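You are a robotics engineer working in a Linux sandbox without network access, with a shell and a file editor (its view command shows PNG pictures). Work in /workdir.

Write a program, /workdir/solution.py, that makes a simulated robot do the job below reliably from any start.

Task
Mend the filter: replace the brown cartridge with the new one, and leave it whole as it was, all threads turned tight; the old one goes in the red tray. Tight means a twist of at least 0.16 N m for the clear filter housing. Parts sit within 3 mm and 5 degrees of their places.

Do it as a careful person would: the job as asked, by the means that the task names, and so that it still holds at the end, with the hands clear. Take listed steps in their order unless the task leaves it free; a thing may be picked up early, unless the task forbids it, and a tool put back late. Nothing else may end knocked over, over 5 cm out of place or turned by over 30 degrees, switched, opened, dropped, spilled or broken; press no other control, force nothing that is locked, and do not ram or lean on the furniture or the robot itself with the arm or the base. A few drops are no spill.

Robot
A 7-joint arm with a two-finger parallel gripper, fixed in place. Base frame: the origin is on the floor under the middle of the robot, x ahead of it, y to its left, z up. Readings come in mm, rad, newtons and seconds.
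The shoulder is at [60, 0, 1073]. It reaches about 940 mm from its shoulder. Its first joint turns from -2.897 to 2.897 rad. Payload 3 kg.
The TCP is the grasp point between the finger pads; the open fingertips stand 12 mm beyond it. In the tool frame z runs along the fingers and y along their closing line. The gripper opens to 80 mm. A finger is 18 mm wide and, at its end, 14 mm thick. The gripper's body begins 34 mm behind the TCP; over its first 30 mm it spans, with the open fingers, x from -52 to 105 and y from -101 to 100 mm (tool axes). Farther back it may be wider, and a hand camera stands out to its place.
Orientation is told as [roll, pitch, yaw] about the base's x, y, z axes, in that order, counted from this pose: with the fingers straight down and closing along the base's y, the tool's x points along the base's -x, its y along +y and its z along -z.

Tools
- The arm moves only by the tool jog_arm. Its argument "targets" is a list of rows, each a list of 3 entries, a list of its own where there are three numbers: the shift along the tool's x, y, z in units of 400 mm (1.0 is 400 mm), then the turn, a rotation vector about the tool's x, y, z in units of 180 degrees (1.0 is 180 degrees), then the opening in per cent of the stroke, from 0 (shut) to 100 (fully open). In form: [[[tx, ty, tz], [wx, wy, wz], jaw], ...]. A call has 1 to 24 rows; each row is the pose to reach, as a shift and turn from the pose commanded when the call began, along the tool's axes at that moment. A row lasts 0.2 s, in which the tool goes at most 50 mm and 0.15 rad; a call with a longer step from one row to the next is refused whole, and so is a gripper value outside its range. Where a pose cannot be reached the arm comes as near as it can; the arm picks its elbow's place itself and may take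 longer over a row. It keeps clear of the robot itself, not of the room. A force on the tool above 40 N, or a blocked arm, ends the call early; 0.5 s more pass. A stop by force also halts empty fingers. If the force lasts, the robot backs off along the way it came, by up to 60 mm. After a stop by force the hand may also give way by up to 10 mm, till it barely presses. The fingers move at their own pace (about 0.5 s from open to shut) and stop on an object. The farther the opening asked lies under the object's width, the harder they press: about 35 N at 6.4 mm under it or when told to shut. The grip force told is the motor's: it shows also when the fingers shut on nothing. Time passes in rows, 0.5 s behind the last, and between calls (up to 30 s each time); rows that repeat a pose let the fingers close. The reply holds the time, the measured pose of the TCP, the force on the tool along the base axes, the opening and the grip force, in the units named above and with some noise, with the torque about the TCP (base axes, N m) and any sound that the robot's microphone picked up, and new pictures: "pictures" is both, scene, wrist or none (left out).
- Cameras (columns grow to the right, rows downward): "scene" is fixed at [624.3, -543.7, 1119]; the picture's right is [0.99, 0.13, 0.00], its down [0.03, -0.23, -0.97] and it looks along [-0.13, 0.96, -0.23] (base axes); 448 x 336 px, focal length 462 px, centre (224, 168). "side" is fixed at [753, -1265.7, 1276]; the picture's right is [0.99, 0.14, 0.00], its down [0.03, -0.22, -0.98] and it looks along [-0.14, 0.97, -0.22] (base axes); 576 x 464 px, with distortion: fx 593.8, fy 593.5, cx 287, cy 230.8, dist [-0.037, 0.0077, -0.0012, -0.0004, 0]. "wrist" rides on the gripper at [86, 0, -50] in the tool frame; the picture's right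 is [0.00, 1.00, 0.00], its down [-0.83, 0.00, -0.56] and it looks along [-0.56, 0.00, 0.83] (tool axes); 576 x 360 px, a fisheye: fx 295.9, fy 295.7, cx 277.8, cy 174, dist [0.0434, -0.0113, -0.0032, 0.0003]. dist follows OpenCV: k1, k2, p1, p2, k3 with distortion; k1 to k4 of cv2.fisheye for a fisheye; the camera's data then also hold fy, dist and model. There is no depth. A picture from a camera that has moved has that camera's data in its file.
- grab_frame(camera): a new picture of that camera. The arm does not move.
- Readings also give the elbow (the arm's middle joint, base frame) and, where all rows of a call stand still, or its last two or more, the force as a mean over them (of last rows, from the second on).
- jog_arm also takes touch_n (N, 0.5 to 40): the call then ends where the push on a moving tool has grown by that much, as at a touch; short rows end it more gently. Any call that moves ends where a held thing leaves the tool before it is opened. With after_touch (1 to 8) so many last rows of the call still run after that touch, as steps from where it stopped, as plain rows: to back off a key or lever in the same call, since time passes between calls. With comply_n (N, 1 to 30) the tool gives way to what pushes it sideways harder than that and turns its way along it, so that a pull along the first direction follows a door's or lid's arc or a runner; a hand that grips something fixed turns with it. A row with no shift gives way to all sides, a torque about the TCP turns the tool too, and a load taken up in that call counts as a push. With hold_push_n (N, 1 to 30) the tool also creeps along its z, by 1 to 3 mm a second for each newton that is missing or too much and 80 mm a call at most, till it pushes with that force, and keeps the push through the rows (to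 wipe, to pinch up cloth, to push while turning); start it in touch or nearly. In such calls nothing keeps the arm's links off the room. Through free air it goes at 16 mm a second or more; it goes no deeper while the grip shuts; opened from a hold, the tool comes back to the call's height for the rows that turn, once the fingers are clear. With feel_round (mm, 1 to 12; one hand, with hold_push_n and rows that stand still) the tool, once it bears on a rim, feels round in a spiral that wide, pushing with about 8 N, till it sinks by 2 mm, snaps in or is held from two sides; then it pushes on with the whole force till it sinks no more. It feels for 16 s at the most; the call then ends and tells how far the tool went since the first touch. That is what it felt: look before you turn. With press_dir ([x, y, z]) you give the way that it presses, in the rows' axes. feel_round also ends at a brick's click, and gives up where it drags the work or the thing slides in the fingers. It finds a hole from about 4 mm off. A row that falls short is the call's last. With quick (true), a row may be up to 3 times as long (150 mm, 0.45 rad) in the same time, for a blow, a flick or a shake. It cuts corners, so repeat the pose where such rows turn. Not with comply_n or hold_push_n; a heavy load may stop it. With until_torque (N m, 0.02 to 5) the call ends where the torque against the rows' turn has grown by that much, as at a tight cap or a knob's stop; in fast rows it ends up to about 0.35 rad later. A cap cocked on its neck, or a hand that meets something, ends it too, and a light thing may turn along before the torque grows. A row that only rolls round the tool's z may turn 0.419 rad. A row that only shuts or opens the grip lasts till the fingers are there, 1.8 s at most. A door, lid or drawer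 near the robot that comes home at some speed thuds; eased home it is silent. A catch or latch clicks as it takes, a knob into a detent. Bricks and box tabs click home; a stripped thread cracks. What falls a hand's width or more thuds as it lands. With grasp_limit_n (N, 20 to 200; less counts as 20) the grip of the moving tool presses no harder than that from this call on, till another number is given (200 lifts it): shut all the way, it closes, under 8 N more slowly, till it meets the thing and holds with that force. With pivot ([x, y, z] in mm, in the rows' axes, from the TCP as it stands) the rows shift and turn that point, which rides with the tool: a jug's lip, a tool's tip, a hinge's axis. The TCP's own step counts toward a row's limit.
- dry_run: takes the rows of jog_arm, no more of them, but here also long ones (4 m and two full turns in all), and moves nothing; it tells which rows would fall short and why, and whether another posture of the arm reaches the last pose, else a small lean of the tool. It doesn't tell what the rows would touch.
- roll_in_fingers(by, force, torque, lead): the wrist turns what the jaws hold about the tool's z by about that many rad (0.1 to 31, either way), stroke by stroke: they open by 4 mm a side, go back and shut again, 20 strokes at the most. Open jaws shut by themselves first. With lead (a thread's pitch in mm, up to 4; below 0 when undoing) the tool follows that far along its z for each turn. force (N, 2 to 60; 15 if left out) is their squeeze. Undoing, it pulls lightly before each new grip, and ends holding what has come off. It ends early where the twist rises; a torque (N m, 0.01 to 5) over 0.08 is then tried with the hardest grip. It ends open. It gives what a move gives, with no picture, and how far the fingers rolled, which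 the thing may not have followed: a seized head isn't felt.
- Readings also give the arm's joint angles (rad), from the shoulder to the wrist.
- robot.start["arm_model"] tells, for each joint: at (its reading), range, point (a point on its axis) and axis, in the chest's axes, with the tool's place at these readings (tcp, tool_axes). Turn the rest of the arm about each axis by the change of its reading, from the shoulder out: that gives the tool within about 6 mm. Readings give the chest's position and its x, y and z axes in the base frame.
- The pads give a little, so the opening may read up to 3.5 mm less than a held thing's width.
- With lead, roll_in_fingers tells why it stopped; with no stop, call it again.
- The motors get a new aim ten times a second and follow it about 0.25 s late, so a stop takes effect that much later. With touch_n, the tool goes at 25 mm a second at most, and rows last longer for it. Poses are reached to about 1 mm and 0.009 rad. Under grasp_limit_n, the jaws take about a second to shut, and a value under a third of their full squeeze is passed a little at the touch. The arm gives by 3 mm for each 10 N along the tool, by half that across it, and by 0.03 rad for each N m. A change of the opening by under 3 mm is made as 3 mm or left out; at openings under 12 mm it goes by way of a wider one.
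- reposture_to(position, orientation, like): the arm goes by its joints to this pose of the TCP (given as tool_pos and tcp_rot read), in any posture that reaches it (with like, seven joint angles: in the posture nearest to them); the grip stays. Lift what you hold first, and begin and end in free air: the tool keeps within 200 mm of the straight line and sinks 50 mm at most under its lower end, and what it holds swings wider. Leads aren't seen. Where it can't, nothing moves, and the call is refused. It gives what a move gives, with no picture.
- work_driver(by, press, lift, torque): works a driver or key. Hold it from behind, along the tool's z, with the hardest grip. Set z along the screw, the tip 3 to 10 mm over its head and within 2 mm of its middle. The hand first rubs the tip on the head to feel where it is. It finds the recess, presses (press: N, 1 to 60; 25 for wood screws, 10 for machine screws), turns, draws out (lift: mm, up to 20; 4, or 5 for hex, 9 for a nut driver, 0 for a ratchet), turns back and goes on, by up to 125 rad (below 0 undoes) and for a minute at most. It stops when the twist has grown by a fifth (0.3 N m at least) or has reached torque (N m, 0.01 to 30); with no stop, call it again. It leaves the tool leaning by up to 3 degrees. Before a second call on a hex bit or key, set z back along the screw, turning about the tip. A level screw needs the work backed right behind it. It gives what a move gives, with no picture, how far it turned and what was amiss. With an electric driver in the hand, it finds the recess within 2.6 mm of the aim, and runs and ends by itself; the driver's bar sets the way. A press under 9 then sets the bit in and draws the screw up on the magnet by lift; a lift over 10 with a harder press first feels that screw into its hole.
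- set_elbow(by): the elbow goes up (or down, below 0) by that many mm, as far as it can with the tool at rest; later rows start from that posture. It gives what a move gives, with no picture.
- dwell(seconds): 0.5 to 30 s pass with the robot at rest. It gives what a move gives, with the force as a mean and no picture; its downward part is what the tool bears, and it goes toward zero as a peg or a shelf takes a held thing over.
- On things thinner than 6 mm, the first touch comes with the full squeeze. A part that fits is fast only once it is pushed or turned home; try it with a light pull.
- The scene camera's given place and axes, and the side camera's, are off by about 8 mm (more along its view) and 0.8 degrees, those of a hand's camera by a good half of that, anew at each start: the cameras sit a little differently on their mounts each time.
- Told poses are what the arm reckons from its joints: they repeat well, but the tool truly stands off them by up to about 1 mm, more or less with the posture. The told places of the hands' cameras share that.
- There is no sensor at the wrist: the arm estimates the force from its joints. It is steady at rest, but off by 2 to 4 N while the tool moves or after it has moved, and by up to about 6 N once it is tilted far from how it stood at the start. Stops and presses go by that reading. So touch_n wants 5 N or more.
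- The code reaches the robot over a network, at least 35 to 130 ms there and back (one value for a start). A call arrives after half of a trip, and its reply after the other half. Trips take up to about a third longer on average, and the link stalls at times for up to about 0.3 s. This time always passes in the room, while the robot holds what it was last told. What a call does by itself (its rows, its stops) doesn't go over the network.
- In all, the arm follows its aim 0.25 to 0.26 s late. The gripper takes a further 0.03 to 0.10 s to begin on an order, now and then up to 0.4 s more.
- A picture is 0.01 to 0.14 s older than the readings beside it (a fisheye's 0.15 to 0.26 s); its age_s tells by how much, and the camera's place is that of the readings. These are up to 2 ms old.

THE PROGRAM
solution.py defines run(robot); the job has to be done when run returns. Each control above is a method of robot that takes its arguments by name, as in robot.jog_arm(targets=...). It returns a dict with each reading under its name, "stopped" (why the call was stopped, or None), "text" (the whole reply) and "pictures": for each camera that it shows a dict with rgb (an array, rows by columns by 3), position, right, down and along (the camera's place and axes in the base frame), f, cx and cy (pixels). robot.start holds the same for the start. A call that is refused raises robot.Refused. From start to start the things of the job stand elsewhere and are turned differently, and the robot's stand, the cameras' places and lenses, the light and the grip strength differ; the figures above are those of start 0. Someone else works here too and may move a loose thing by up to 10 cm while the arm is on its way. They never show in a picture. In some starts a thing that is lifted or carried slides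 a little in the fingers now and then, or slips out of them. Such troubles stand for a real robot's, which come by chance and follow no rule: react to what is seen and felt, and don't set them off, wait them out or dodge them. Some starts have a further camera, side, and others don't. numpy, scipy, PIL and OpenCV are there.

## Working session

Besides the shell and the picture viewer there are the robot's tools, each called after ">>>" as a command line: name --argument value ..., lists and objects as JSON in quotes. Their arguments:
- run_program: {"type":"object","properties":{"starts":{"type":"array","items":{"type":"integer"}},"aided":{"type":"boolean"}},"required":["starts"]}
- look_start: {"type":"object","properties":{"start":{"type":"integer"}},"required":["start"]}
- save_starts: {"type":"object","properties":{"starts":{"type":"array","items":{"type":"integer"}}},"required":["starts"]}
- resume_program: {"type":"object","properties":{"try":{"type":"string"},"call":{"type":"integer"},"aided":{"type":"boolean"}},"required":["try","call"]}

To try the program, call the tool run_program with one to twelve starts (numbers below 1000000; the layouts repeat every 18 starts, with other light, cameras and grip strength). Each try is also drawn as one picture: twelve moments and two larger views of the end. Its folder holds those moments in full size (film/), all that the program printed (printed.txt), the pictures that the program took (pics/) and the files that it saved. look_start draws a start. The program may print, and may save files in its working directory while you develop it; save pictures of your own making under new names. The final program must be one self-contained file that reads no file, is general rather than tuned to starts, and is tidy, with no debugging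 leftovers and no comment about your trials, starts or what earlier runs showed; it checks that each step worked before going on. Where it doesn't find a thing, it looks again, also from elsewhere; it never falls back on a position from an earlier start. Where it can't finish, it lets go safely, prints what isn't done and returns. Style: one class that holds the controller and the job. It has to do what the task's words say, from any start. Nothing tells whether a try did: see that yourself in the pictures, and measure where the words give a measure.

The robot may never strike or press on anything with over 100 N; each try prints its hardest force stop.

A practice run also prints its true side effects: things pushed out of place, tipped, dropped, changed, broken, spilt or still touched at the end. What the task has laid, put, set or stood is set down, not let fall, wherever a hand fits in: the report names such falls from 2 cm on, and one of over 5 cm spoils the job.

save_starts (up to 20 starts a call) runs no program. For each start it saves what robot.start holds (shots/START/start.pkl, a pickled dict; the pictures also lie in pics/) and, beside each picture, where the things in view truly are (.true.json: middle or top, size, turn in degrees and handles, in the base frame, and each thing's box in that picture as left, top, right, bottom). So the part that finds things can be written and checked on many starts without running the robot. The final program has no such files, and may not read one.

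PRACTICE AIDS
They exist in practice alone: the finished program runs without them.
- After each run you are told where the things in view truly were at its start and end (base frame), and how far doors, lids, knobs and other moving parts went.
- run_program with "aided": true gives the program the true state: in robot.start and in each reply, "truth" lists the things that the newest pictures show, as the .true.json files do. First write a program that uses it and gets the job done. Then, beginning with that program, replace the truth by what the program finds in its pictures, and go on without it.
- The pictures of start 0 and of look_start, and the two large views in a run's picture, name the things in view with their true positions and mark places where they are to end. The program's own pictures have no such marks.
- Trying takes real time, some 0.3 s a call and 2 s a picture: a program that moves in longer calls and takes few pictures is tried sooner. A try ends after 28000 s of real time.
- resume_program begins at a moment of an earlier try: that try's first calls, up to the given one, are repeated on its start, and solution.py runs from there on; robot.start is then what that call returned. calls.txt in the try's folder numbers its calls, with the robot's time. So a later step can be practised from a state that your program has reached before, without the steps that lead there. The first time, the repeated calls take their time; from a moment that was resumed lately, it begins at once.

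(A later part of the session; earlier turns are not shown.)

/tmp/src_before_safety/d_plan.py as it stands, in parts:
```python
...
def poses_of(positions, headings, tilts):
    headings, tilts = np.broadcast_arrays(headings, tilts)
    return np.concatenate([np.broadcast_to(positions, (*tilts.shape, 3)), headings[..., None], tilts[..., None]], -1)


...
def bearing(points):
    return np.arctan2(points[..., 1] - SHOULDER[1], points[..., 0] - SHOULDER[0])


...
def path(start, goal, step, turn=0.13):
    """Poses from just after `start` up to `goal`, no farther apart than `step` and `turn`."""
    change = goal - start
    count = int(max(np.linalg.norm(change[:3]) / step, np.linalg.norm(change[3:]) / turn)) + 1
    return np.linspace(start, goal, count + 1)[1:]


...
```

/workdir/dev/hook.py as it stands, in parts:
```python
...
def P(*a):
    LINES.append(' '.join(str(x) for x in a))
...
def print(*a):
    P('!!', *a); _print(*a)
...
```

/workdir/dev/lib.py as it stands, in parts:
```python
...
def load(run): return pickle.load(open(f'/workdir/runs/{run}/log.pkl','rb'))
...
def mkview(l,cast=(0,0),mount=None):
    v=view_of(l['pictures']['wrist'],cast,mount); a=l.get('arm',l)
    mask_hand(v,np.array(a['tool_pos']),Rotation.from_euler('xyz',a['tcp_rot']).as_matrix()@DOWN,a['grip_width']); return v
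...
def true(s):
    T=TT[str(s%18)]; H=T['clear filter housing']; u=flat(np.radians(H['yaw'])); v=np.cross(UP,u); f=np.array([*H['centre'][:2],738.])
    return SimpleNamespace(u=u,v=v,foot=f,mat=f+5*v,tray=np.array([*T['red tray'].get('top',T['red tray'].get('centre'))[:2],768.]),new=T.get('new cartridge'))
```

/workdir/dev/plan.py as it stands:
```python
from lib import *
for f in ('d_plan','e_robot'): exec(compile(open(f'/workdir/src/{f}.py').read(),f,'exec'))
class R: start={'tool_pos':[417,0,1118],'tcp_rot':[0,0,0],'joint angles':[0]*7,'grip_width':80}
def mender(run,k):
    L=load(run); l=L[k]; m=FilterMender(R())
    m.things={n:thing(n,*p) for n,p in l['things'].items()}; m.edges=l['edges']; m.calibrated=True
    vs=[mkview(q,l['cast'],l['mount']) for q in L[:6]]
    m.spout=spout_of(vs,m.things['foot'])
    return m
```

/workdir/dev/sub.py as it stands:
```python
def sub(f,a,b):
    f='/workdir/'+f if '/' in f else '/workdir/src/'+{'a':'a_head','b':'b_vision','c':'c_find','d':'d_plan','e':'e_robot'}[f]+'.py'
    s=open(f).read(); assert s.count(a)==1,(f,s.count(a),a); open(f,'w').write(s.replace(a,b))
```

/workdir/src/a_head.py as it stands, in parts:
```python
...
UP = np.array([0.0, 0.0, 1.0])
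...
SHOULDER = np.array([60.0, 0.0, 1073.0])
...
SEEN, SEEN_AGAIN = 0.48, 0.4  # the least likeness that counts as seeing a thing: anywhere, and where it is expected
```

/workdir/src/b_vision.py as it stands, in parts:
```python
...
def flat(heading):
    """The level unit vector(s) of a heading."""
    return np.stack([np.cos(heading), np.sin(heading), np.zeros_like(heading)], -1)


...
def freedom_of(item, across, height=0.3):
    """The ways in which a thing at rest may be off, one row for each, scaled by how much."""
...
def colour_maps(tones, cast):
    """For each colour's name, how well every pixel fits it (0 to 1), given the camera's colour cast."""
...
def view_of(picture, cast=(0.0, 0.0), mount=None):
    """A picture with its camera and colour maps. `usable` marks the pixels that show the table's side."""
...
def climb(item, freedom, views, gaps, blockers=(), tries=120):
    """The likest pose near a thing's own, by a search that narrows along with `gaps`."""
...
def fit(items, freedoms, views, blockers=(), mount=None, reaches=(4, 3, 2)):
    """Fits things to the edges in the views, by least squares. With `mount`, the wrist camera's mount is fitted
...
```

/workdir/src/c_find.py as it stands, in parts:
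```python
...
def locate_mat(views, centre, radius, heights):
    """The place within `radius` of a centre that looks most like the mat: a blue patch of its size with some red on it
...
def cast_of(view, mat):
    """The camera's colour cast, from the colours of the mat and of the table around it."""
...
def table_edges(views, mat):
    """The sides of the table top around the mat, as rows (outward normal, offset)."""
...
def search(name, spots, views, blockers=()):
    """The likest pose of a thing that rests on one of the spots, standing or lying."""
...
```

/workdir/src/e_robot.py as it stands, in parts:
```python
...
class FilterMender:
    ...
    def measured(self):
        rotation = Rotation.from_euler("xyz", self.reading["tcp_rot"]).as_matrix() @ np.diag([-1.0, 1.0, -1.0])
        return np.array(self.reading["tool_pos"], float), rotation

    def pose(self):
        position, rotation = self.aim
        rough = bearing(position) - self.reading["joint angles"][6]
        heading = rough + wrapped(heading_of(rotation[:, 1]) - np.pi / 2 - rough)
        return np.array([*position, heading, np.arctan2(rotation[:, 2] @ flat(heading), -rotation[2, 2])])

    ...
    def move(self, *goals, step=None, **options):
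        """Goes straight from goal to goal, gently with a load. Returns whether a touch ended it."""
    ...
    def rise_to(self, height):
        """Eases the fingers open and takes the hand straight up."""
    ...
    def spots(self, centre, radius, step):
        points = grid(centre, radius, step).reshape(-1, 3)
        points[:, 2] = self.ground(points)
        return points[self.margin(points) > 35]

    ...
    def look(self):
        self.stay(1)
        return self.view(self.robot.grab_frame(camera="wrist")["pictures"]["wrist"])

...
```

```bash
cd /workdir && cut -c1-260 runs/054_start1054/trace.txt | sed -n 1,110p
```

```text
> get_bearings cpu 0
!! Setback: forced.
> get_bearings cpu 0
  #1 t1.2 n3  [464.6, 214.3, 1092.6] [0.0, 0.002, -0.002] F [0.1, -0.1, 0.0] Tz 0.0 w 80.1 q [ 0.47 -0.28  0.02  2.33  0.01  1.1   0.48] elb [  51.   -3. 1399.]  
  #2 t2.4 n3  [464.3, 214.2, 1153.0] [0.0, 0.002, -0.002] F [0.8, -1.3, -0.4] Tz -0.16 w 80.1 q [ 0.46 -0.32  0.02  2.2   0.01  1.26  0.48] elb [  40.   -8. 1399.]  
  #3 pic 0
  #4 pic 1
  #5 t7.0 n19  [248.8, -386.7, 1152.9] [-0.002, -0.297, -1.115] F [2.1, 0.5, -1.6] Tz -0.15 w 80.1 q [-0.29 -0.76 -0.68  2.47 -0.6   1.06  0.46] elb [-119.   -0. 1346.]  
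  #6 t7.8 n1  [249.1, -386.4, 1153.1] [-0.003, -0.298, -1.115] F [2.1, 0.7, -1.6] Tz -0.16 w 80.1 q [-0.29 -0.76 -0.68  2.47 -0.6   1.06  0.46] elb [-119.   -0. 1346.]  
  #7 pic 2
  #8 t10.3 n9  [433.8, -212.9, 1153.4] [0.0, -0.304, -0.515] F [1.2, -0.5, -0.8] Tz -0.11 w 80.1 q [ 0.1  -0.68 -0.53  2.49 -0.44  0.99  0.34] elb [ -78.  -56. 1364.]  
  #9 t11.1 n1  [433.8, -213.0, 1153.4] [0.001, -0.304, -0.517] F [1.1, -0.5, -1.0] Tz -0.12 w 80.1 q [ 0.1  -0.68 -0.53  2.49 -0.44  0.99  0.34] elb [ -78.  -56. 1364.]  
  #10 pic 3
  #11 t13.6 n9  [489.4, 35.2, 1153.2] [-0.003, -0.297, 0.084] F [0.0, -1.5, -0.7] Tz -0.02 w 80.1 q [ 0.47 -0.61 -0.34  2.5  -0.27  0.94  0.21] elb [ -32.  -77. 1377.]  
  #12 t14.4 n1  [489.3, 34.8, 1153.2] [-0.003, -0.299, 0.082] F [0.0, -1.1, -0.6] Tz -0.03 w 80.1 q [ 0.47 -0.61 -0.34  2.5  -0.27  0.94  0.21] elb [ -32.  -77. 1377.]  
  #13 pic 4
  #14 t16.9 n9  [393.6, 271.2, 1153.7] [0.0, -0.3, 0.681] F [-0.2, -1.8, 0.5] Tz -0.04 w 80.1 q [ 0.82 -0.58 -0.12  2.51 -0.1   0.92  0.08] elb [  -5.  -85. 1382.]  
  #15 t17.7 n1  [393.7, 270.9, 1153.7] [0.002, -0.302, 0.681] F [-0.2, -1.7, 0.5] Tz -0.05 w 80.1 q [ 0.82 -0.58 -0.13  2.51 -0.1   0.92  0.08] elb [  -5.  -85. 1382.]  
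  #16 pic 5
  #17 t20.3 n9  [182.3, 412.0, 1153.2] [0.0, -0.304, 1.28] F [-0.1, -2.0, 1.2] Tz 0.02 w 80.1 q [ 1.21 -0.58  0.07  2.51  0.05  0.91 -0.04] elb [  18.  -96. 1382.]  
  #18 t21.1 n1  [182.7, 411.9, 1153.0] [0.002, -0.304, 1.278] F [0.1, -1.7, 1.0] Tz 0.02 w 80.1 q [ 1.21 -0.58  0.07  2.51  0.05  0.91 -0.04] elb [  18.  -96. 1382.]  
  #19 pic 6
  #20 t25.5 n14  [489.1, 367.0, 1120.1] [-0.002, 0.073, 1.29] F [-1.7, -1.3, -0.6] Tz -0.11 w 80.1 q [ 0.95  0.06 -0.24  1.86 -0.03  1.29 -0.57] elb [ 133.   69. 1384.]  
  #21 t26.3 n1  [488.9, 367.4, 1120.3] [-0.002, 0.073, 1.29] F [-1.6, -0.8, -0.9] Tz -0.14 w 80.1 q [ 0.95  0.06 -0.23  1.86 -0.03  1.29 -0.56] elb [ 133.   69. 1384.]  
  #22 pic 7
  #23 t28.8 n9  [400.2, 441.5, 1120.5] [0.002, 0.07, 0.784] F [-0.1, -0.5, -0.7] Tz -0.1 w 80.1 q [ 1.04  0.04 -0.13  1.88  0.02  1.29  0.12] elb [ 117.   76. 1386.]  
  #24 t29.6 n1  [400.7, 441.4, 1120.3] [0.002, 0.073, 0.784] F [0.7, -0.4, -0.5] Tz -0.03 w 80.1 q [ 1.04  0.04 -0.13  1.87  0.02  1.3   0.12] elb [ 117.   76. 1385.]  
  #25 pic 8
  #26 t32.1 n9  [327.0, 528.8, 1119.8] [0.002, 0.068, 0.286] F [0.1, -1.1, -0.6] Tz -0.04 w 80.1 q [ 1.13  0.13 -0.05  1.76  0.06  1.29  0.78] elb [ 116.  110. 1375.]  
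  #27 t32.9 n1  [327.1, 528.7, 1119.8] [0.004, 0.068, 0.286] F [0.1, -1.3, -0.5] Tz -0.05 w 80.1 q [ 1.13  0.13 -0.05  1.76  0.06  1.29  0.78] elb [ 116.  110. 1375.]  
  #28 pic 9
> locate leaflet cpu 3
   note True p9 leaflet [615.63 795.71 833.84] [ 0.73 -0.69  0.  ] 0.77 
!! Setback: the filter is not to be seen.
> get_bearings cpu 4
  #29 t36.1 n3  [327.1, 528.7, 1119.8] [0.004, 0.068, 0.286] F [0.0, -1.1, -0.5] Tz -0.04 w 80.1 q [ 1.13  0.13 -0.05  1.76  0.06  1.29  0.78] elb [ 116.  110. 1375.]  
  #30 t37.1 n2  [326.9, 528.7, 1153.0] [-0.005, 0.068, 0.286] F [-0.3, 0.7, -0.6] Tz 0.05 w 80.1 q [ 1.13  0.13 -0.04  1.68  0.05  1.38  0.79] elb [ 115.  109. 1376.]  
  #31 pic 10
  #32 pic 11
  #33 t42.3 n22  [188.8, -242.6, 1153.6] [0.0, -0.225, -1.039] F [1.2, -0.5, -0.8] Tz -0.13 w 80.1 q [ 0.05 -1.5  -0.6   2.69 -0.8   1.72  0.79] elb [-248.  -61. 1164.]  
  #34 t44.1 n6  [158.4, -418.6, 1153.6] [0.0, -0.3, -1.341] F [1.8, 0.4, -0.5] Tz -0.06 w 80.1 q [ 0.08 -1.3  -0.91  2.4  -1.11  1.57  0.83] elb [-224.  -89. 1207.]  
  #35 t44.9 n1  [158.5, -418.6, 1153.6] [0.0, -0.302, -1.341] F [1.7, 0.2, -0.7] Tz -0.06 w 80.1 q [ 0.08 -1.3  -0.91  2.4  -1.11  1.57  0.83] elb [-224.  -89. 1207.]  
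  #36 pic 12
  #37 t47.4 n9  [378.4, -288.8, 1153.6] [-0.002, -0.305, -0.735] F [-0.2, -0.1, 0.0] Tz -0.07 w 80.1 q [ 0.55 -1.15 -0.9   2.42 -1.01  1.41  0.75] elb [-133. -195. 1249.]  
  #38 t48.2 n1  [377.9, -288.9, 1153.6] [-0.002, -0.305, -0.735] F [-0.4, -0.2, -0.1] Tz -0.06 w 80.1 q [ 0.55 -1.15 -0.9   2.42 -1.01  1.41  0.75] elb [-134. -195. 1249.]  
  #39 pic 13
  #40 t50.8 n9  [486.3, -58.3, 1152.7] [-0.004, -0.298, -0.14] F [0.3, 0.0, 0.5] Tz -0.02 w 80.1 q [ 1.01 -0.99 -0.86  2.44 -0.87  1.27  0.67] elb [ -12. -232. 1291.]  
  #41 t51.6 n1  [486.1, -58.7, 1152.7] [-0.004, -0.298, -0.14] F [0.1, -0.1, 0.6] Tz -0.02 w 80.1 q [ 1.01 -0.99 -0.86  2.44 -0.87  1.27  0.67] elb [ -13. -232. 1291.]  
  #42 pic 14
  #43 t54.1 n9  [444.6, 191.4, 1154.1] [-0.002, -0.299, 0.461] F [0.8, 0.4, -0.7] Tz 0.01 w 80.1 q [ 1.43 -0.85 -0.77  2.46 -0.72  1.15  0.56] elb [  90. -206. 1325.]  
  #44 t54.9 n1  [444.6, 191.3, 1154.1] [-0.002, -0.299, 0.461] F [0.7, 0.6, -0.8] Tz 0.0 w 80.1 q [ 1.43 -0.85 -0.77  2.46 -0.72  1.15  0.56] elb [  90. -206. 1325.]  
  #45 pic 15
  #46 t57.4 n9  [269.1, 375.1, 1154.0] [-0.002, -0.304, 1.066] F [0.0, -2.1, -0.5] Tz -0.05 w 80.1 q [ 1.83 -0.74 -0.64  2.48 -0.56  1.04  0.43] elb [ 151. -147. 1350.]  
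  #47 t58.2 n1  [269.3, 374.8, 1154.0] [-0.002, -0.304, 1.066] F [-0.1, -2.1, -0.7] Tz -0.05 w 80.1 q [ 1.83 -0.74 -0.64  2.48 -0.56  1.04  0.43] elb [ 151. -147. 1350.]  
  #48 pic 16
  #49 t62.2 n11  [488.1, 366.6, 1120.3] [0.005, 0.066, 1.288] F [0.1, 0.3, -0.2] Tz -0.1 w 80.1 q [ 2.52 -0.35 -1.65  1.85 -0.38  1.35 -0.31] elb [ 200.    1. 1368.]  
  #50 t63.0 n1  [487.8, 366.6, 1120.0] [0.003, 0.066, 1.286] F [0.4, -0.1, -1.2] Tz -0.18 w 80.1 q [ 2.52 -0.35 -1.65  1.85 -0.38  1.35 -0.31] elb [ 200.   -0. 1368.]  
  #51 pic 17
  #52 t65.5 n9  [400.3, 440.2, 1120.0] [-0.002, 0.068, 0.782] F [0.3, -0.1, 0.6] Tz -0.17 w 80.1 q [ 2.69 -0.22 -1.69  1.88 -0.21  1.31  0.29] elb [ 166.   40. 1379.]  
  #53 t66.3 n1  [400.5, 440.1, 1120.0] [0.0, 0.07, 0.784] F [0.5, -0.3, 0.7] Tz -0.12 w 80.1 q [ 2.69 -0.22 -1.69  1.88 -0.21  1.31  0.29] elb [ 166.   40. 1379.]  
  #54 pic 18
  #55 t67.7 n9  [362.2, 487.0, 1119.9] [0.0, 0.068, 0.513] F [0.3, -0.5, -0.9] Tz -0.16 w 80.1 q [ 2.86 -0.52 -1.61  1.8  -0.48  1.4   0.85] elb [ 237.   34. 1345.]  
!! Setback: the arm fell short of a pose.
> get_bearings cpu 5
  #56 t68.9 n3  [361.7, 487.2, 1119.9] [0.0, 0.068, 0.517] F [-0.5, 0.1, -0.7] Tz -0.17 w 80.1 q [ 2.86 -0.52 -1.61  1.8  -0.48  1.4   0.84] elb [ 237.   34. 1345.]  
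  #57 t69.9 n2  [361.6, 487.3, 1153.3] [0.0, 0.068, 0.517] F [-0.6, -0.9, -1.1] Tz -0.25 w 80.1 q [ 2.85 -0.5  -1.59  1.73 -0.46  1.47  0.83] elb [ 230.   36. 1350.]  
  #58 pic 19
  #59 pic 20
  #60 t75.2 n22  [149.1, -257.7, 1152.1] [0.003, -0.223, -1.103] F [0.5, 0.0, -0.4] Tz -0.17 w 80.1 q [-0.08 -1.54 -0.61  2.69 -0.81  1.74  0.72] elb [-257.  -23. 1150.]  
  #61 t76.9 n6  [101.1, -428.1, 1153.5] [0.0, -0.302, -1.475] F [0.8, 0.6, -2.0] Tz -0.3 w 80.1 q [-0.09 -1.25 -0.91  2.41 -1.08  1.52  0.81] elb [-229.  -39. 1220.]  
  #62 t77.7 n1  [101.5, -428.1, 1153.4] [-0.002, -0.302, -1.473] F [0.7, 0.2, -2.3] Tz -0.26 w 80.1 q [-0.09 -1.25 -0.91  2.41 -1.08  1.52  0.81] elb [-229.  -39. 1220.]  
  #63 pic 21
  #64 t80.2 n9  [336.9, -330.2, 1153.2] [-0.004, -0.302, -0.871] F [0.6, -0.1, 0.0] Tz -0.13 w 80.1 q [ 0.37 -1.09 -0.89  2.43 -0.96  1.36  0.73] elb [-156. -153. 1265.]  
  #65 t81.0 n1  [336.4, -330.3, 1153.2] [-0.003, -0.304, -0.873] F [0.7, -0.1, 0.0] Tz -0.14 w 80.1 q [ 0.37 -1.09 -0.89  2.43 -0.96  1.36  0.73] elb [-156. -153. 1264.]  
  #66 pic 22
  #67 t83.5 n9  [474.2, -117.9, 1153.5] [-0.002, -0.297, -0.278] F [0.3, 0.3, -0.1] Tz -0.08 w 80.1 q [ 0.82 -0.95 -0.84  2.44 -0.83  1.23  0.63] elb [ -48. -206. 1302.]  
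  #68 t84.3 n1  [474.1, -117.9, 1153.5] [-0.002, -0.298, -0.279] F [0.4, 0.4, -0.1] Tz -0.08 w 80.1 q [ 0.82 -0.95 -0.84  2.44 -0.83  1.23  0.64] elb [ -49. -206. 1302.]  
  #69 pic 23
  #70 t86.8 n9  [467.4, 137.4, 1153.8] [0.0, -0.3, 0.319] F [-0.3, -0.6, -0.7] Tz -0.02 w 80.1 q [ 1.24 -0.82 -0.74  2.46 -0.68  1.11  0.53] elb [  51. -197. 1333.]  
  #71 t87.6 n1  [467.5, 136.9, 1153.8] [0.002, -0.3, 0.319] F [-0.5, -0.6, -0.5] Tz -0.03 w 80.1 q [ 1.24 -0.82 -0.74  2.46 -0.68  1.11  0.53] elb [  51. -197. 1333.]  
  #72 pic 24
  #73 t90.1 n9  [318.5, 342.6, 1153.0] [0.0, -0.304, 0.927] F [-0.5, -1.8, 0.5] Tz 0.06 w 80.1 q [ 1.64 -0.72 -0.6   2.49 -0.52  1.01  0.39] elb [ 116. -153. 1356.]  
  #74 t90.9 n1  [318.8, 342.4, 1152.8] [0.0, -0.304, 0.927] F [-0.5, -1.6, 0.4] Tz 0.05 w 80.1 q [ 1.63 -0.72 -0.6   2.49 -0.52  1.01  0.39] elb [ 116. -153. 1356.]  
  #75 pic 25
  #76 t94.8 n10  [488.7, 367.2, 1120.5] [0.002, 0.07, 1.288] F [-0.1, -0.3, 1.4] Tz -0.03 w 80.1 q [ 1.96  0.18 -1.31  1.86  0.14  1.29 -0.69] elb [ 104.  103. 1380.]  
  #77 t95.6 n1  [488.8, 367.0, 1120.6] [0.0, 0.07, 1.288] F [0.3, -0.1, 0.9] Tz -0.2 w 80.1 q [ 1.96  0.18 -1.31  1.86  0.14  1.29 -0.69] elb [ 105.  102. 1380.]  
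  #78 pic 26
  #79 t98.1 n9  [400.4, 440.8, 1119.4] [-0.007, 0.07, 0.787] F [-0.6, -0.1, -0.4] Tz -0.03 w 80.1 q [ 2.19  0.15 -1.33  1.88  0.15  1.3   0.02] elb [  88.  100. 1383.]  
  #80 t98.9 n1  [400.6, 440.6, 1119.4] [-0.005, 0.07, 0.787] F [-0.6, -0.1, -0.4] Tz -0.04 w 80.1 q [ 2.19  0.15 -1.33  1.88  0.15  1.3   0.02] elb [  88.  100. 1383.]  
  #81 pic 27
  #82 t101.4 n9  [326.8, 528.7, 1120.3] [0.003, 0.07, 0.283] F [-0.7, 0.3, -1.3] Tz -0.14 w 80.1 q [ 2.2   0.35 -1.27  1.75  0.39  1.35  0.56] elb [  46.  154. 1361.]  
  #83 t102.2 n1  [326.9, 528.5, 1120.4] [0.004, 0.068, 0.283] F [-0.8, 0.2, -1.2] Tz -0.14 w 80.1 q [ 2.2   0.35 -1.27  1.75  0.39  1.35  0.56] elb [  46.  154. 1361.]  
  #84 pic 28
  #85 t105.2 n0 {'position': [276.303855206144, 428.50045766948665, 1123.0], 'orientation': [0, 0, 1.1033220016488157], 'like': [1.1033220016488157, 0, 0, 2.1, 0, 1.1, 0]} [276.7, 428.3, 1123.1] [0.0, -0.002, 1.1] F [0.2, 0.1, -0.7] Tz -0.13 w 80.1 q [ 1.08 -0
> locate leaflet cpu 8
   note True p28 leaflet [615.09 796.47 833.54] [ 0.73 -0.69  0.  ] 0.77 
  #86 t112.7 n22  [479.1, 511.6, 933.9] [-0.003, -0.003, -0.517] F [0.4, -0.3, -0.2] Tz -0.14 w 80.1 q [ 1.05  0.5  -0.19  1.75  0.11  0.91  1.33] elb [ 183.  185. 1312.]  
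  #87 t113.5 n1  [479.0, 511.7, 934.0] [-0.003, -0.004, -0.515] F [0.6, -0.2, 0.0] Tz -0.14 w 80.1 q [ 1.05  0.5  -0.19  1.75  0.11  0.91  1.33] elb [ 183.  185. 1313.]  
  #88 pic 29
  #89 t118.6 n22  [479.5, 511.3, 933.7] [0.002, 0.002, 2.288] F [0.5, -0.3, -0.8] Tz -0.12 w 80.1 q [ 0.65  0.5   0.27  1.75 -0.16  0.92 -1.3 ] elb [ 224.  151. 1311.]  
  #90 t122.2 n15  [480.1, 511.0, 934.1] [-0.002, 0.0, -2.6] F [-0.9, -0.7, -0.6] Tz -0.01 w 80.1 q [ 0.43  0.55  0.52  1.74 -0.33  0.94 -2.6 ] elb [ 248.  131. 1305.]  
  #91 t123.0 n1  [480.1, 511.1, 934.1] [-0.002, 0.0, -2.6] F [-0.6, -0.8, -0.5] Tz -0.01 w 80.1 q [ 0.43  0.55  0.52  1.74 -0.33  0.94 -2.6 ] elb [ 248.  131. 1305.]  
  #92 pic 30
  #93 t127.9 n21  [480.5, 511.0, 934.8] [0.002, -0.004, 1.585] F [0.3, 0.1, 0.0] Tz -0.09 w 80.1 q [ 0.73  0.49  0.17  1.75 -0.09  0.91 -0.65] elb [ 215.  158. 1313.]  
  #94 t128.7 n1  [480.5, 511.0, 934.5] [0.002, -0.003, 1.587] F [0.4, 0.0, -0.2] Tz -0.09 w 80.1 q [ 0.73  0.49  0.17  1.75 -0.09  0.91 -0.65] elb [ 215.  158. 1313.]  
  #95 pic 31
  #96 t130.2 n2  [468.2, 503.8, 946.2] [0.002, -0.003, 1.587] F [-0.3, 0.3, -0.7] Tz -0.12 w 80.1 q [ 0.73  0.44  0.17  1.81 -0.09  0.9  -0.64] elb [ 205.  149. 1325.]  
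  #97 t131.8 n3  [468.3, 504.1, 946.2] [0.0, 0.003, 1.586] F [1.0, -0.3, 0.3] Tz 0.02 w 19.6 q [ 0.74  0.44  0.17  1.8  -0.1   0.91 -0.64] elb [ 205.  150. 1324.]  
  #98 t135.7 n21 {'touch_n': 6} [468.4, 503.9, 911.6] [0.0, 0.003, 1.586] F [0.6, 0.0, 1.3] Tz 0.19 w 19.6 q [ 0.74  0.49  0.17  1.81 -0.11  0.85 -0.63] elb [ 214.  159. 1313.] stopped in row 17: the force on the tool changed by as much  
  #99 t136.7 n2  [467.9, 504.3, 945.4] [0.0, -0.004, 1.582] F [0.9, -0.4, -0.4] Tz 0.05 w 19.6 q [ 0.73  0.44  0.18  1.8  -0.09  0.9  -0.63] elb [ 205.  149. 1325.]  
```

View /workdir/runs/054_start1054/film.png

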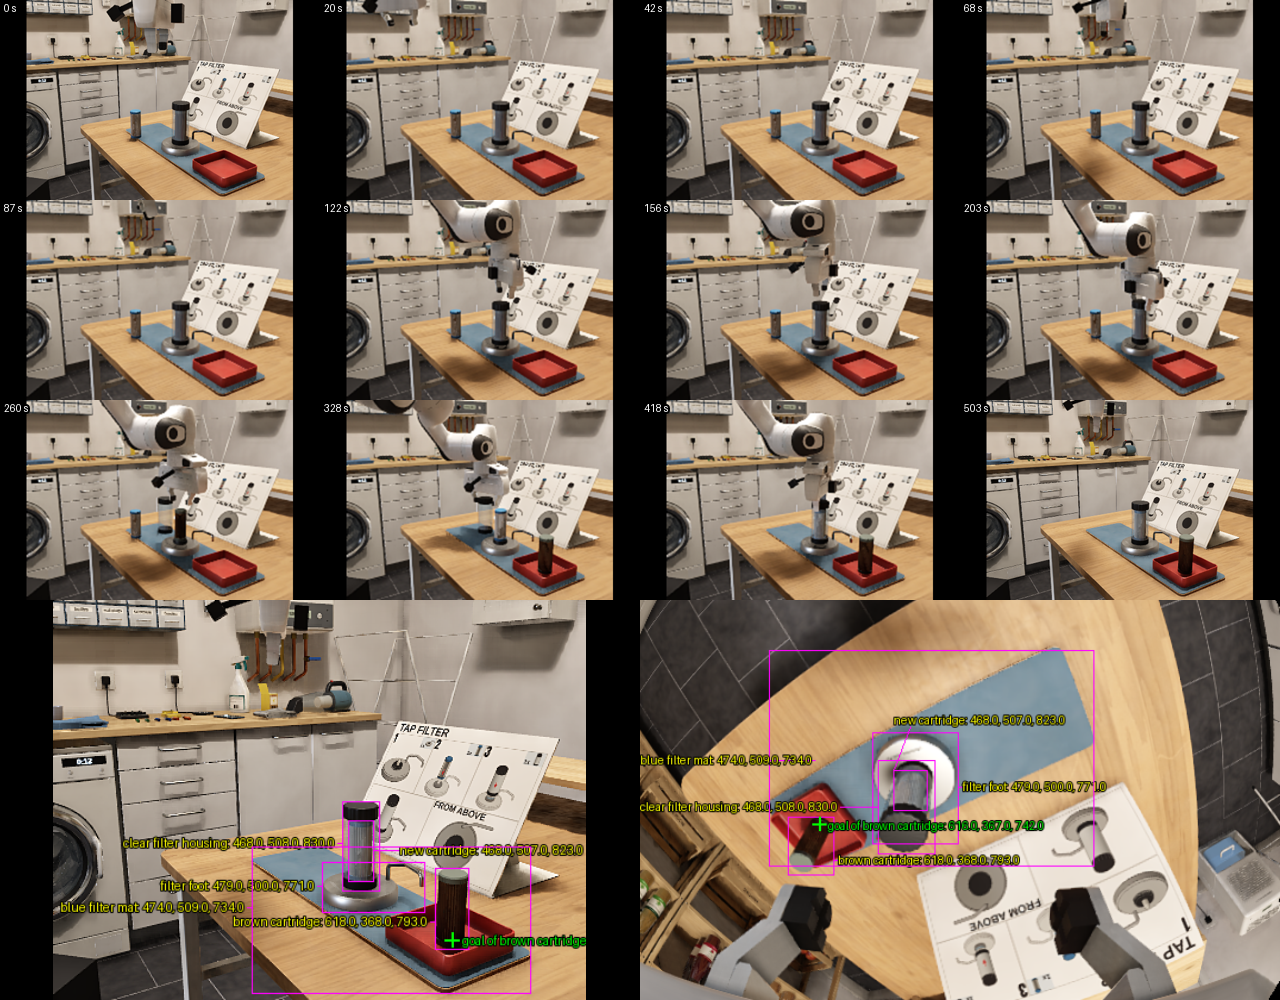

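```bash
cd /workdir/dev && cat > mat3.py <<'EOF'
from plan import *
from multiprocessing import Pool
def stage(views,T):
    mat=locate_mat(views,T.mat+[20,20,0],400,725+np.arange(-140,141,14)); z0=mat.base[2]
    cast=cast_of(views[1],mat)
    for v in views: v.colours=colour_maps(v.tones,cast)
    mat = climb(mat, freedom_of(mat, 12, 10), views, (16, 12, 8, 6, 5))
    (mat,), _ = fit([mat], [freedom_of(mat, 12, 20)], views, reaches=(14, 10, 7, 5))
    m=FilterMender(R()); m.things={'mat':mat}; m.edges=table_edges(views,mat)
    closed = search("closed filter", m.spots(mat.base, 400, 10), views)
    c2 = climb(closed, freedom_of(closed, 4, 12), views, (7, 6, 5, 4, 3))
    sp=m.spots(mat.base, 400, 10); sp=sp[np.linalg.norm((sp-T.foot)[:,:2],axis=1)>90]
    f=search("closed filter", sp, views); f=climb(f, freedom_of(f, 4, 12), views, (7, 6, 5, 4, 3))
    return mat,[z0-738,mat.base[2]-738,np.hypot(*(mat.base-T.mat)[:2]),closed.score,c2.score,c2.base[2]-738,np.hypot(*(c2.base-T.foot)[:2]),f.score]
def one(a):
    run,k=a
    s=int(run.split('start')[1]); L=load(run); T=true(s)
    views=[mkview(l) for l in L[k:k+3]]
    return [s,*stage(views,T)[1]]
if __name__=='__main__':
    runs={}
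    for r in sorted(os.listdir('/workdir/runs')):
        if os.path.exists(f'/workdir/runs/{r}/log.pkl') and 20<=int(r[:3])<54 and 'start' in r and '238' not in r:
            try:
                L=load(r)
                if 'pictures' in L[0] and not L[0].get('things',{}).get('foot'): runs[r.split('start')[1]]=(r,0)
            except Exception as e: pass
    jobs=[('054_start1054',7),('054_start1054',26),('054_start1075',7)]+list(runs.values())
    with Pool(2) as P: X=np.array(P.map(one,jobs))
    print('s z0 z xy score score2 z2 xy2 false');print(X[:3]); print(X[np.argsort(X[:,4])][:10]); print(X[np.argsort(-X[:,8])][:4]); print(np.percentile(X,[0,5,50,95,100],axis=0))
EOF
time OMP_NUM_THREADS=1 python3 mat3.py
```

```text
s z0 z xy score score2 z2 xy2 false
[[1054.      1.    -29.51   11.61    0.47    0.76   -2.16    2.57    0.22]
 [1054.      1.    -29.44   11.27    0.48    0.76   -3.55    2.75    0.24]
 [1075.     15.     -5.3    12.88    0.73    0.85    4.23    2.68    0.2 ]]
[[1054.      1.    -29.51   11.61    0.47    0.76   -2.16    2.57    0.22]
 [1054.      1.    -29.44   11.27    0.48    0.76   -3.55    2.75    0.24]
 [  25.     43.     31.27    7.04    0.53    0.87    6.2     2.3     0.27]
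 [   8.      1.    -15.49   11.75    0.58    0.74    1.8     4.4     0.18]
 [ 108.     15.    -11.99   10.49    0.64    0.78    3.54    4.77    0.24]
 [   3.    -13.    -18.5    11.92    0.66    0.83   -3.73    5.07    0.26]
 [ 201.      1.    -14.77   12.38    0.66    0.82   -0.84    4.6     0.25]
 [  11.      1.     -8.98   12.48    0.68    0.81    2.76    5.31    0.18]
 [ 101.     15.      0.39   10.34    0.68    0.75    8.53    5.44    0.19]
 [  16.      1.     -4.67    8.06    0.68    0.75    4.8     5.02    0.21]]
[[ 23.   -13.    -2.34   1.52   0.9    0.9   -0.43   1.32   0.31]
 [203.    15.     1.4    5.34   0.9    0.9    1.11   5.68   0.3 ]
 [  5.   -27.    -5.16   1.53   0.9    0.91  -5.38   1.21   0.3 ]
 [168.     1.   -16.33   7.86   0.88   0.89 -17.66   4.44   0.29]]
[[   0.    -27.    -29.51    0.71    0.47    0.74  -17.66    0.3     0.18]
 [   7.7   -13.    -15.74    1.55    0.66    0.78  -10.36    0.84    0.2 ]
 [ 153.     15.     -3.68    4.89    0.87    0.88   -0.81    3.76    0.24]
 [ 246.3    29.      5.78   11.81    0.9     0.91    7.4     7.27    0.28]
 [1075.     43.     31.27   13.13    0.92    0.92   11.07    9.2     0.31]]
real	3m7.514s
user	5m38.969s
sys	0m6.842s
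```

```bash
cd /workdir/dev && python3 - <<'EOF'
from sub import sub
sub('e','''        closed = search("closed filter", self.spots(mat.base, 400, 10), views)
        if closed.score < SEEN:
''','''        closed = search("closed filter", self.spots(mat.base, 400, 10), views)
        closed = climb(closed, freedom_of(closed, 4, 12), views, (7, 6, 5, 4, 3))
        if closed.score < SEEN:
''')
sub('e','''    def unwind(self, most):
        """Takes the arm to its usual posture if it is straight, or if a part of it has rolled by more than `most`."""
        upper_roll, elbow, lower_roll = self.reading["joint angles"][2:5]
        if elbow < 0.6 or max(abs(upper_roll), abs(lower_roll)) > most:
            heading = float(bearing(self.pose()))
            self.reading = self.robot.reposture_to(position=(SHOULDER + 480 * flat(heading) + 50 * UP).tolist(),
                                                   orientation=[0, 0, heading], like=[heading, 0, 0, 2.1, 0, 1.1, 0])
            self.aim = self.measured()
''','''    def face(self, heading):
        """Takes the arm to its usual posture, with the hand high up and out towards `heading`."""
        self.reading = self.robot.reposture_to(position=(SHOULDER + 480 * flat(heading) + 50 * UP).tolist(),
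                                               orientation=[0, 0, heading], like=[heading, 0, 0, 2.1, 0, 1.1, 0])
        self.aim = self.measured()

    def unwind(self, most):
        """Goes to the usual posture if the arm is straight, or if a part of it has rolled by more than `most`."""
        upper_roll, elbow, lower_roll = self.reading["joint angles"][2:5]
        if elbow < 0.6 or max(abs(upper_roll), abs(lower_roll)) > most:
            self.face(float(bearing(self.pose())))
''')
sub('e','''        self.rise_to(SHOULDER[2] + 80)
        views = [view_of(self.robot.grab_frame(camera=name)["pictures"][name]) for name in fixed]
        for heading in np.linspace(-1.2, 1.2, 5) + self.chance.uniform(-0.3, 0.3):
            self.move(poses_of(SHOULDER + 430 * flat(heading) + 80 * UP, heading, 0.3))
            views.append(self.look())
''','''        self.rise_to(SHOULDER[2])
        views = [view_of(self.robot.grab_frame(camera=name)["pictures"][name]) for name in fixed]
        for heading in (0.0, -0.9, 0.0, 0.9, 0.0):
            self.face(heading + self.chance.uniform(-0.25, 0.25))
            views.append(self.look())
''')
EOF
cd /workdir && awk 'length>120' src/*.py; grep -v "^  #" runs/054_start1054/trace.txt | tail -n 32 | cut -c1-200; grep -n "until_torque\|Tz" runs/054_start1054/trace.txt | sed -n 100,150p | cut -c1-170
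```

```text
> fit_part new cartridge cpu 20
> approach new cartridge cpu 20
   note True p41 new cartridge [287.08 577.15 790.04] [0. 0. 1.] 0.81 true [288.0, 578.0, 789.0] tilt 0 yaw -26.0
   note True p42 new cartridge [287.72 577.83 790.  ] [0. 0. 1.] 0.88 true [288.0, 578.0, 789.0] tilt 0 yaw -26.0
> carry foot cpu 20
   held p43 new cartridge [ 0.35  0.58 83.5 ] [ 0. -0. -1.] -> [ 0.35  0.58 83.5 ] [ 0. -0. -1.] [468.92 504.89 868.9 ] true [470.0, 505.0, 869.0] tilt 0 yaw -29.0
   note True p43 foot [468.39 503.65 765.49] [0. 0. 1.] 0.98 true [482.0, 499.0, 771.0] tilt 0 yaw -44.0
   lowered 0.1
   note True p44 new cartridge [468.82 503.52 824.03] [0. 0. 1.] 0.79 true [470.0, 504.0, 823.0] tilt 0 yaw -30.0
> fit_part housing cpu 21
> approach housing cpu 21
   note True p45 housing [383.42 656.1  808.34] [0. 0. 1.] 0.85 true [385.0, 658.0, 807.0] tilt 0 yaw -24.0
   note True p46 housing [383.27 655.72 808.36] [0. 0. 1.] 0.91 true [385.0, 658.0, 807.0] tilt 0 yaw -24.0
> carry foot cpu 21
   held p47 housing [  0.74   0.27 126.44] [-0. -0. -1.] -> [  0.74   0.27 126.44] [-0. -0. -1.] [468.49 503.09 970.66] true [471.0, 505.0, 970.0] tilt 0 yaw -37.0
   note True p47 foot [468.18 503.02 765.35] [0. 0. 1.] 0.80 true [482.0, 499.0, 771.0] tilt 0 yaw -44.0
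   lowered 0.9
   note True p48 housing [468.05 503.33 839.12] [0. 0. 1.] 0.82 true [470.0, 505.0, 839.0] tilt 0 yaw -36.0
> screw_housing_on cpu 22
> approach housing cpu 22
   note True p49 housing [468.02 503.18 838.94] [0. 0. 1.] 0.78 true [470.0, 505.0, 839.0] tilt 0 yaw -36.0
   note True p50 housing [468.52 503.64 838.9 ] [0. 0. 1.] 0.88 true [470.0, 505.0, 839.0] tilt 0 yaw -36.0
> approach housing cpu 22
   note True p51 housing [464.08 505.13 835.33] [0. 0. 1.] 0.80 true [466.0, 507.0, 835.0] tilt 0 yaw -133.0
   note True p52 housing [464.29 505.32 835.45] [0. 0. 1.] 0.87 true [466.0, 507.0, 835.0] tilt 0 yaw -133.0
   top 899.3 seen 899.3467435050314
> review cpu 22
   note True p55 foot [466.09 505.3  765.34] [0. 0. 1.] 0.97 true [479.0, 500.0, 771.0] tilt 0 yaw -55.0
   note True p55 tray [614.21 365.24 768.65] [0.7  0.71 0.  ] 0.93 true [616.0, 367.0, 753.0] tilt 0 yaw -45.0
   note True p55 housing [466.43 505.67 829.89] [0. 0. 1.] 0.78 true [468.0, 508.0, 830.0] tilt 0 yaw -48.0
   note True p55 brown cartridge [618.14 365.99 794.21] [0. 0. 1.] 0.73 true [618.0, 368.0, 793.0] tilt 0 yaw -48.0
!! The filter is mended.
161:  #135 t219.2 n3  [469.1, 505.0, 895.0] [0.002, -0.002, -2.386] F [1.4, 0.1, -1.1] Tz -0.07 w 79.8 q [ 0.26  0.65  0.71  1.79 -0.53  0.9  -2.68] elb [ 279.  115. 1286
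162:  #136 t222.0 n11  [468.8, 504.9, 895.3] [0.006, 0.0, -0.122] F [0.4, 0.1, -0.4] Tz -0.2 w 79.8 q [ 0.86  0.51  0.03  1.82 -0.02  0.8   1.02] elb [ 206.  174. 1308.] 
163:  #137 t222.9 n2  [468.6, 505.0, 894.3] [0.005, 0.0, -0.108] F [0.2, -0.1, -0.2] Tz 0.11 w 79.8 q [ 0.86  0.51  0.04  1.82 -0.02  0.8   1.01] elb [ 206.  174. 1308.] 
164:  #138 t224.3 n3  [468.6, 505.1, 894.4] [0.005, 0.0, -0.105] F [-0.4, -0.5, 0.5] Tz -0.02 w 57.7 q [ 0.86  0.51  0.04  1.82 -0.02  0.8   1.01] elb [ 206.  174. 1308.]
165:  #139 t230.3 n19 {'until_torque': 0.4} [469.3, 505.0, 899.8] [0.0, 0.004, -3.14] F [1.0, 0.3, -2.4] Tz -0.17 w 57.7 q [ 0.37  0.59  0.59  1.8  -0.42  0.87 -1.99] elb
166:  #140 t233.3 n12 {'touch_n': 11} [469.0, 505.0, 914.4] [0.0, 0.002, -3.14] F [0.3, 0.5, -2.3] Tz -0.26 w 57.7 q [ 0.36  0.57  0.6   1.8  -0.4   0.89 -2.  ] elb [ 257
168:  #141 t238.6 n22  [429.0, 576.0, 1018.7] [0.0, 0.001, 3.13] F [0.0, -0.7, 0.6] Tz -0.11 w 58.1 q [ 0.47  0.55  0.66  1.55 -0.36  1.16 -1.92] elb [ 234.  146. 1308.] 
169:  #142 t243.6 n22  [400.6, 626.8, 890.9] [0.002, 0.0, 3.124] F [-0.5, -0.5, 0.4] Tz 0.13 w 58.1 q [ 0.63  0.8   0.57  1.48 -0.48  1.   -1.79] elb [ 255.  199. 1243.] 
170:  #143 t245.0 n4  [382.7, 656.4, 890.3] [0.0, 0.0, 3.115] F [0.6, -1.3, -2.2] Tz -0.03 w 58.1 q [ 0.7   0.86  0.56  1.38 -0.49  1.04 -1.76] elb [ 248.  218. 1227.]  
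171:  #144 t245.8 n1  [382.9, 656.3, 890.5] [0.0, 0.0, 3.115] F [0.6, -1.1, -2.2] Tz -0.02 w 58.1 q [ 0.7   0.86  0.56  1.38 -0.49  1.04 -1.76] elb [ 248.  218. 1227.]  
174:  #146 t247.1 n2  [383.6, 657.2, 891.0] [0.0, 0.0, 3.115] F [0.4, -1.0, -2.6] Tz 0.05 w 58.1 q [ 0.71  0.86  0.56  1.37 -0.49  1.05 -1.76] elb [ 248.  219. 1226.]  
175:  #147 t248.8 n6 {'touch_n': 7} [383.9, 657.3, 872.1] [0.0, 0.0, 3.115] F [1.2, 0.0, -0.5] Tz -0.03 w 58.1 q [ 0.71  0.89  0.55  1.37 -0.5   1.02 -1.75] elb [ 251.  2
176:  #148 t251.3 n22 {'touch_n': 6} [383.9, 657.7, 864.8] [0.002, 0.0, 3.115] F [0.1, -1.4, 0.4] Tz 0.0 w 58.1 q [ 0.72  0.9   0.55  1.37 -0.5   1.01 -1.75] elb [ 251.  
178:  #149 t252.9 n3  [383.9, 657.7, 864.8] [0.002, 0.0, 3.115] F [0.6, -1.2, -0.5] Tz 0.01 w 80.1 q [ 0.72  0.9   0.55  1.37 -0.5   1.02 -1.75] elb [ 251.  224. 1214.]  
179:  #150 t254.3 n4  [383.9, 657.4, 919.5] [0.002, 0.0, 3.115] F [0.8, -0.2, 0.4] Tz -0.19 w 80.1 q [ 0.7   0.83  0.58  1.36 -0.47  1.1  -1.77] elb [ 244.  215. 1237.]  
180:  #151 t255.1 n1  [383.8, 657.4, 919.3] [0.002, 0.0, 3.115] F [0.9, -0.2, 0.4] Tz -0.19 w 80.1 q [ 0.7   0.83  0.58  1.36 -0.47  1.1  -1.77] elb [ 244.  215. 1236.]  
185:  #153 t260.5 n22  [467.9, 503.0, 910.5] [0.004, -0.002, 0.885] F [0.6, -0.7, 0.9] Tz -0.12 w 64.0 q [ 0.69  0.49  0.22  1.82 -0.14  0.84  0.09] elb [ 219.  154. 1313
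186:  #154 t261.3 n1  [467.3, 504.1, 910.3] [0.004, -0.002, 0.885] F [0.5, -1.6, -0.1] Tz -0.07 w 64.0 q [ 0.69  0.5   0.22  1.82 -0.14  0.84  0.09] elb [ 219.  154. 1313
187:  #155 t262.1 n1  [467.5, 504.0, 910.5] [0.004, -0.002, 0.885] F [0.7, -1.7, -0.3] Tz -0.08 w 64.0 q [ 0.69  0.5   0.22  1.82 -0.14  0.84  0.09] elb [ 219.  154. 1313
190:  #157 t263.2 n2  [466.4, 501.0, 895.4] [-0.003, 0.003, 0.893] F [0.4, -0.3, 0.8] Tz 0.15 w 64.0 q [ 0.69  0.51  0.22  1.84 -0.15  0.81  0.09] elb [ 222.  157. 1309.]
191:  #158 t265.6 n9 {'touch_n': 9} [466.2, 500.7, 855.3] [-0.003, 0.003, 0.893] F [0.3, -1.2, 0.5] Tz 0.2 w 64.0 q [ 0.7   0.58  0.2   1.84 -0.17  0.74  0.11] elb [ 234.
192:  #159 t266.4 n1  [466.2, 500.7, 855.4] [-0.003, 0.003, 0.893] F [0.4, -1.1, 0.7] Tz 0.2 w 64.0 q [ 0.7   0.58  0.2   1.84 -0.17  0.74  0.11] elb [ 234.  168. 1292.] 
195:  #161 t267.5 n2 {'touch_n': 9} [465.2, 500.4, 855.8] [0.004, -0.002, 0.894] F [0.3, -0.5, 1.1] Tz -0.07 w 64.0 q [ 0.69  0.58  0.21  1.85 -0.17  0.73  0.1 ] elb [ 23
196:  #162 t268.9 n3  [465.2, 500.3, 855.8] [0.002, -0.002, 0.885] F [0.7, 0.1, 0.4] Tz -0.1 w 38.8 q [ 0.7   0.58  0.21  1.85 -0.17  0.73  0.11] elb [ 234.  167. 1293.] 
198:  #163 t274.1 n22  [543.4, 428.6, 879.8] [0.0, -0.004, 0.859] F [0.6, -0.2, 0.1] Tz -0.13 w 38.8 q [ 0.56  0.54  0.18  1.84 -0.13  0.77 -0.05] elb [ 248.  135. 1303.]
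199:  #164 t277.1 n12  [613.7, 365.2, 878.5] [0.0, -0.002, 0.834] F [0.3, -0.8, -2.1] Tz -0.1 w 38.8 q [ 0.45  0.58  0.15  1.76 -0.12  0.8  -0.18] elb [ 273.  116. 1292.]
200:  #165 t277.9 n1  [613.5, 365.2, 878.4] [0.0, -0.002, 0.834] F [0.2, -0.7, -2.0] Tz -0.11 w 38.8 q [ 0.45  0.58  0.15  1.76 -0.12  0.8  -0.18] elb [ 273.  116. 1292.]
204:  #167 t279.2 n2  [612.7, 364.1, 877.5] [0.0, -0.002, 0.834] F [0.1, -0.3, -0.8] Tz 0.09 w 38.8 q [ 0.44  0.58  0.15  1.77 -0.12  0.8  -0.18] elb [ 272.  115. 1293.] 
205:  #168 t282.2 n12 {'touch_n': 7} [612.6, 364.1, 834.0] [-0.002, -0.002, 0.834] F [0.6, -1.0, -1.5] Tz -0.01 w 38.8 q [ 0.45  0.66  0.14  1.76 -0.13  0.73 -0.17] elb [
206:  #169 t284.5 n22 {'touch_n': 6} [613.2, 364.4, 825.6] [0.0, -0.003, 0.834] F [1.2, -0.9, 0.8] Tz 0.01 w 38.8 q [ 0.45  0.68  0.14  1.76 -0.14  0.71 -0.17] elb [ 290.
208:  #170 t285.9 n3  [613.2, 364.4, 825.6] [0.0, -0.003, 0.834] F [1.5, -0.8, 0.6] Tz 0.01 w 63.7 q [ 0.45  0.68  0.14  1.76 -0.14  0.71 -0.17] elb [ 290.  125. 1268.]  
209:  #171 t287.3 n4  [612.3, 364.4, 880.2] [0.0, -0.003, 0.834] F [0.4, -1.3, 0.7] Tz -0.04 w 63.7 q [ 0.44  0.58  0.16  1.77 -0.12  0.8  -0.18] elb [ 272.  114. 1294.] 
210:  #172 t288.1 n1  [612.3, 364.4, 880.1] [0.0, -0.003, 0.834] F [0.4, -1.5, 0.9] Tz -0.03 w 63.7 q [ 0.44  0.58  0.16  1.77 -0.12  0.8  -0.18] elb [ 272.  114. 1294.] 
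215:  #174 t292.6 n18  [287.0, 576.8, 876.8] [-0.004, 0.0, 1.192] F [1.5, -0.3, -1.2] Tz -0.18 w 63.7 q [ 0.85  0.5   0.37  1.95 -0.26  0.74  0.18] elb [ 183.  184. 1313.
216:  #175 t293.4 n1  [287.2, 576.8, 877.0] [-0.004, -0.002, 1.192] F [1.4, -0.4, -1.1] Tz -0.18 w 63.7 q [ 0.85  0.5   0.37  1.95 -0.26  0.74  0.18] elb [ 183.  184. 131
219:  #177 t294.5 n2  [287.6, 576.7, 862.1] [0.003, 0.004, 1.201] F [0.0, -1.0, -0.2] Tz -0.13 w 63.7 q [ 0.85  0.53  0.36  1.94 -0.27  0.72  0.17] elb [ 188.  189. 1307.
220:  #178 t297.1 n10 {'touch_n': 9} [287.2, 577.2, 821.6] [0.0, 0.0, 1.194] F [1.3, -0.7, 0.3] Tz 0.0 w 63.7 q [ 0.88  0.61  0.33  1.93 -0.31  0.65  0.21] elb [ 197.  20
221:  #179 t297.9 n1  [287.1, 577.2, 821.6] [0.0, 0.0, 1.194] F [1.4, -1.0, 0.4] Tz -0.01 w 63.7 q [ 0.88  0.61  0.33  1.93 -0.31  0.65  0.21] elb [ 197.  205. 1287.]  
224:  #181 t299.0 n2 {'touch_n': 9} [287.1, 577.2, 821.6] [0.0, 0.0, 1.194] F [1.3, -0.9, 0.4] Tz 0.0 w 63.7 q [ 0.88  0.61  0.33  1.93 -0.31  0.65  0.21] elb [ 197.  205
225:  #182 t300.4 n3  [288.0, 578.1, 822.0] [-0.005, 0.0, 1.192] F [0.8, -1.5, 2.9] Tz -0.14 w 38.8 q [ 0.88  0.61  0.33  1.93 -0.31  0.65  0.21] elb [ 196.  206. 1287.] 
227:  #183 t305.5 n22  [409.3, 529.3, 868.9] [0.0, -0.001, 1.161] F [0.0, 0.5, -0.3] Tz 0.05 w 38.8 q [ 0.68  0.55  0.32  1.89 -0.24  0.75 -0.02] elb [ 222.  166. 1303.] 
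228:  #184 t310.1 n20  [469.3, 505.1, 900.7] [-0.002, 0.0, 1.145] F [0.5, -0.3, -0.2] Tz -0.13 w 38.8 q [ 0.61  0.53  0.32  1.81 -0.21  0.83 -0.12] elb [ 232.  150. 1306.
229:  #185 t310.9 n1  [469.3, 505.1, 900.9] [-0.002, 0.0, 1.145] F [0.7, -0.2, -0.4] Tz -0.13 w 38.8 q [ 0.61  0.53  0.32  1.81 -0.21  0.83 -0.12] elb [ 232.  150. 1306.]
233:  #187 t312.2 n2  [469.4, 503.8, 902.2] [-0.002, 0.0, 1.136] F [0.2, -1.3, -0.1] Tz -0.13 w 38.8 q [ 0.6   0.52  0.31  1.82 -0.21  0.83 -0.12] elb [ 231.  149. 1308.]
234:  #188 t315.0 n11 {'touch_n': 7} [469.2, 504.4, 863.6] [0.007, 0.002, 1.136] F [2.1, 1.1, -0.2] Tz -0.06 w 38.8 q [ 0.61  0.59  0.3   1.82 -0.23  0.77 -0.1 ] elb [ 24
235:  #189 t317.4 n22 {'touch_n': 6} [469.4, 504.3, 856.0] [0.002, 0.0, 1.134] F [-0.3, -1.2, 2.1] Tz -0.12 w 38.8 q [ 0.62  0.61  0.29  1.82 -0.24  0.75 -0.1 ] elb [ 246
237:  #190 t318.8 n3  [469.5, 504.3, 856.0] [0.002, 0.0, 1.134] F [-0.2, -1.2, 1.8] Tz -0.13 w 63.7 q [ 0.62  0.61  0.29  1.82 -0.24  0.75 -0.1 ] elb [ 246.  161. 1288.] 
238:  #191 t320.2 n4  [469.2, 503.9, 910.7] [0.002, 0.0, 1.134] F [-0.3, 0.4, 0.4] Tz -0.25 w 63.7 q [ 0.6   0.51  0.32  1.81 -0.2   0.85 -0.12] elb [ 229.  147. 1311.]  
239:  #192 t321.0 n1  [469.2, 504.0, 910.6] [0.002, 0.0, 1.134] F [-0.4, 0.3, 0.5] Tz -0.25 w 63.7 q [ 0.6   0.51  0.32  1.81 -0.2   0.85 -0.12] elb [ 229.  147. 1310.]  
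244:  #194 t323.9 n10  [383.2, 655.3, 919.7] [-0.003, -0.002, 1.115] F [0.9, -0.6, 0.1] Tz -0.11 w 79.8 q [ 0.87  0.75  0.33  1.38 -0.27  1.04  0.13] elb [ 216.  226. 125
245:  #195 t324.7 n1  [383.2, 655.3, 919.8] [-0.003, -0.002, 1.115] F [1.1, -0.5, 0.1] Tz -0.11 w 79.8 q [ 0.87  0.75  0.33  1.38 -0.27  1.04  0.13] elb [ 216.  226. 1250
```

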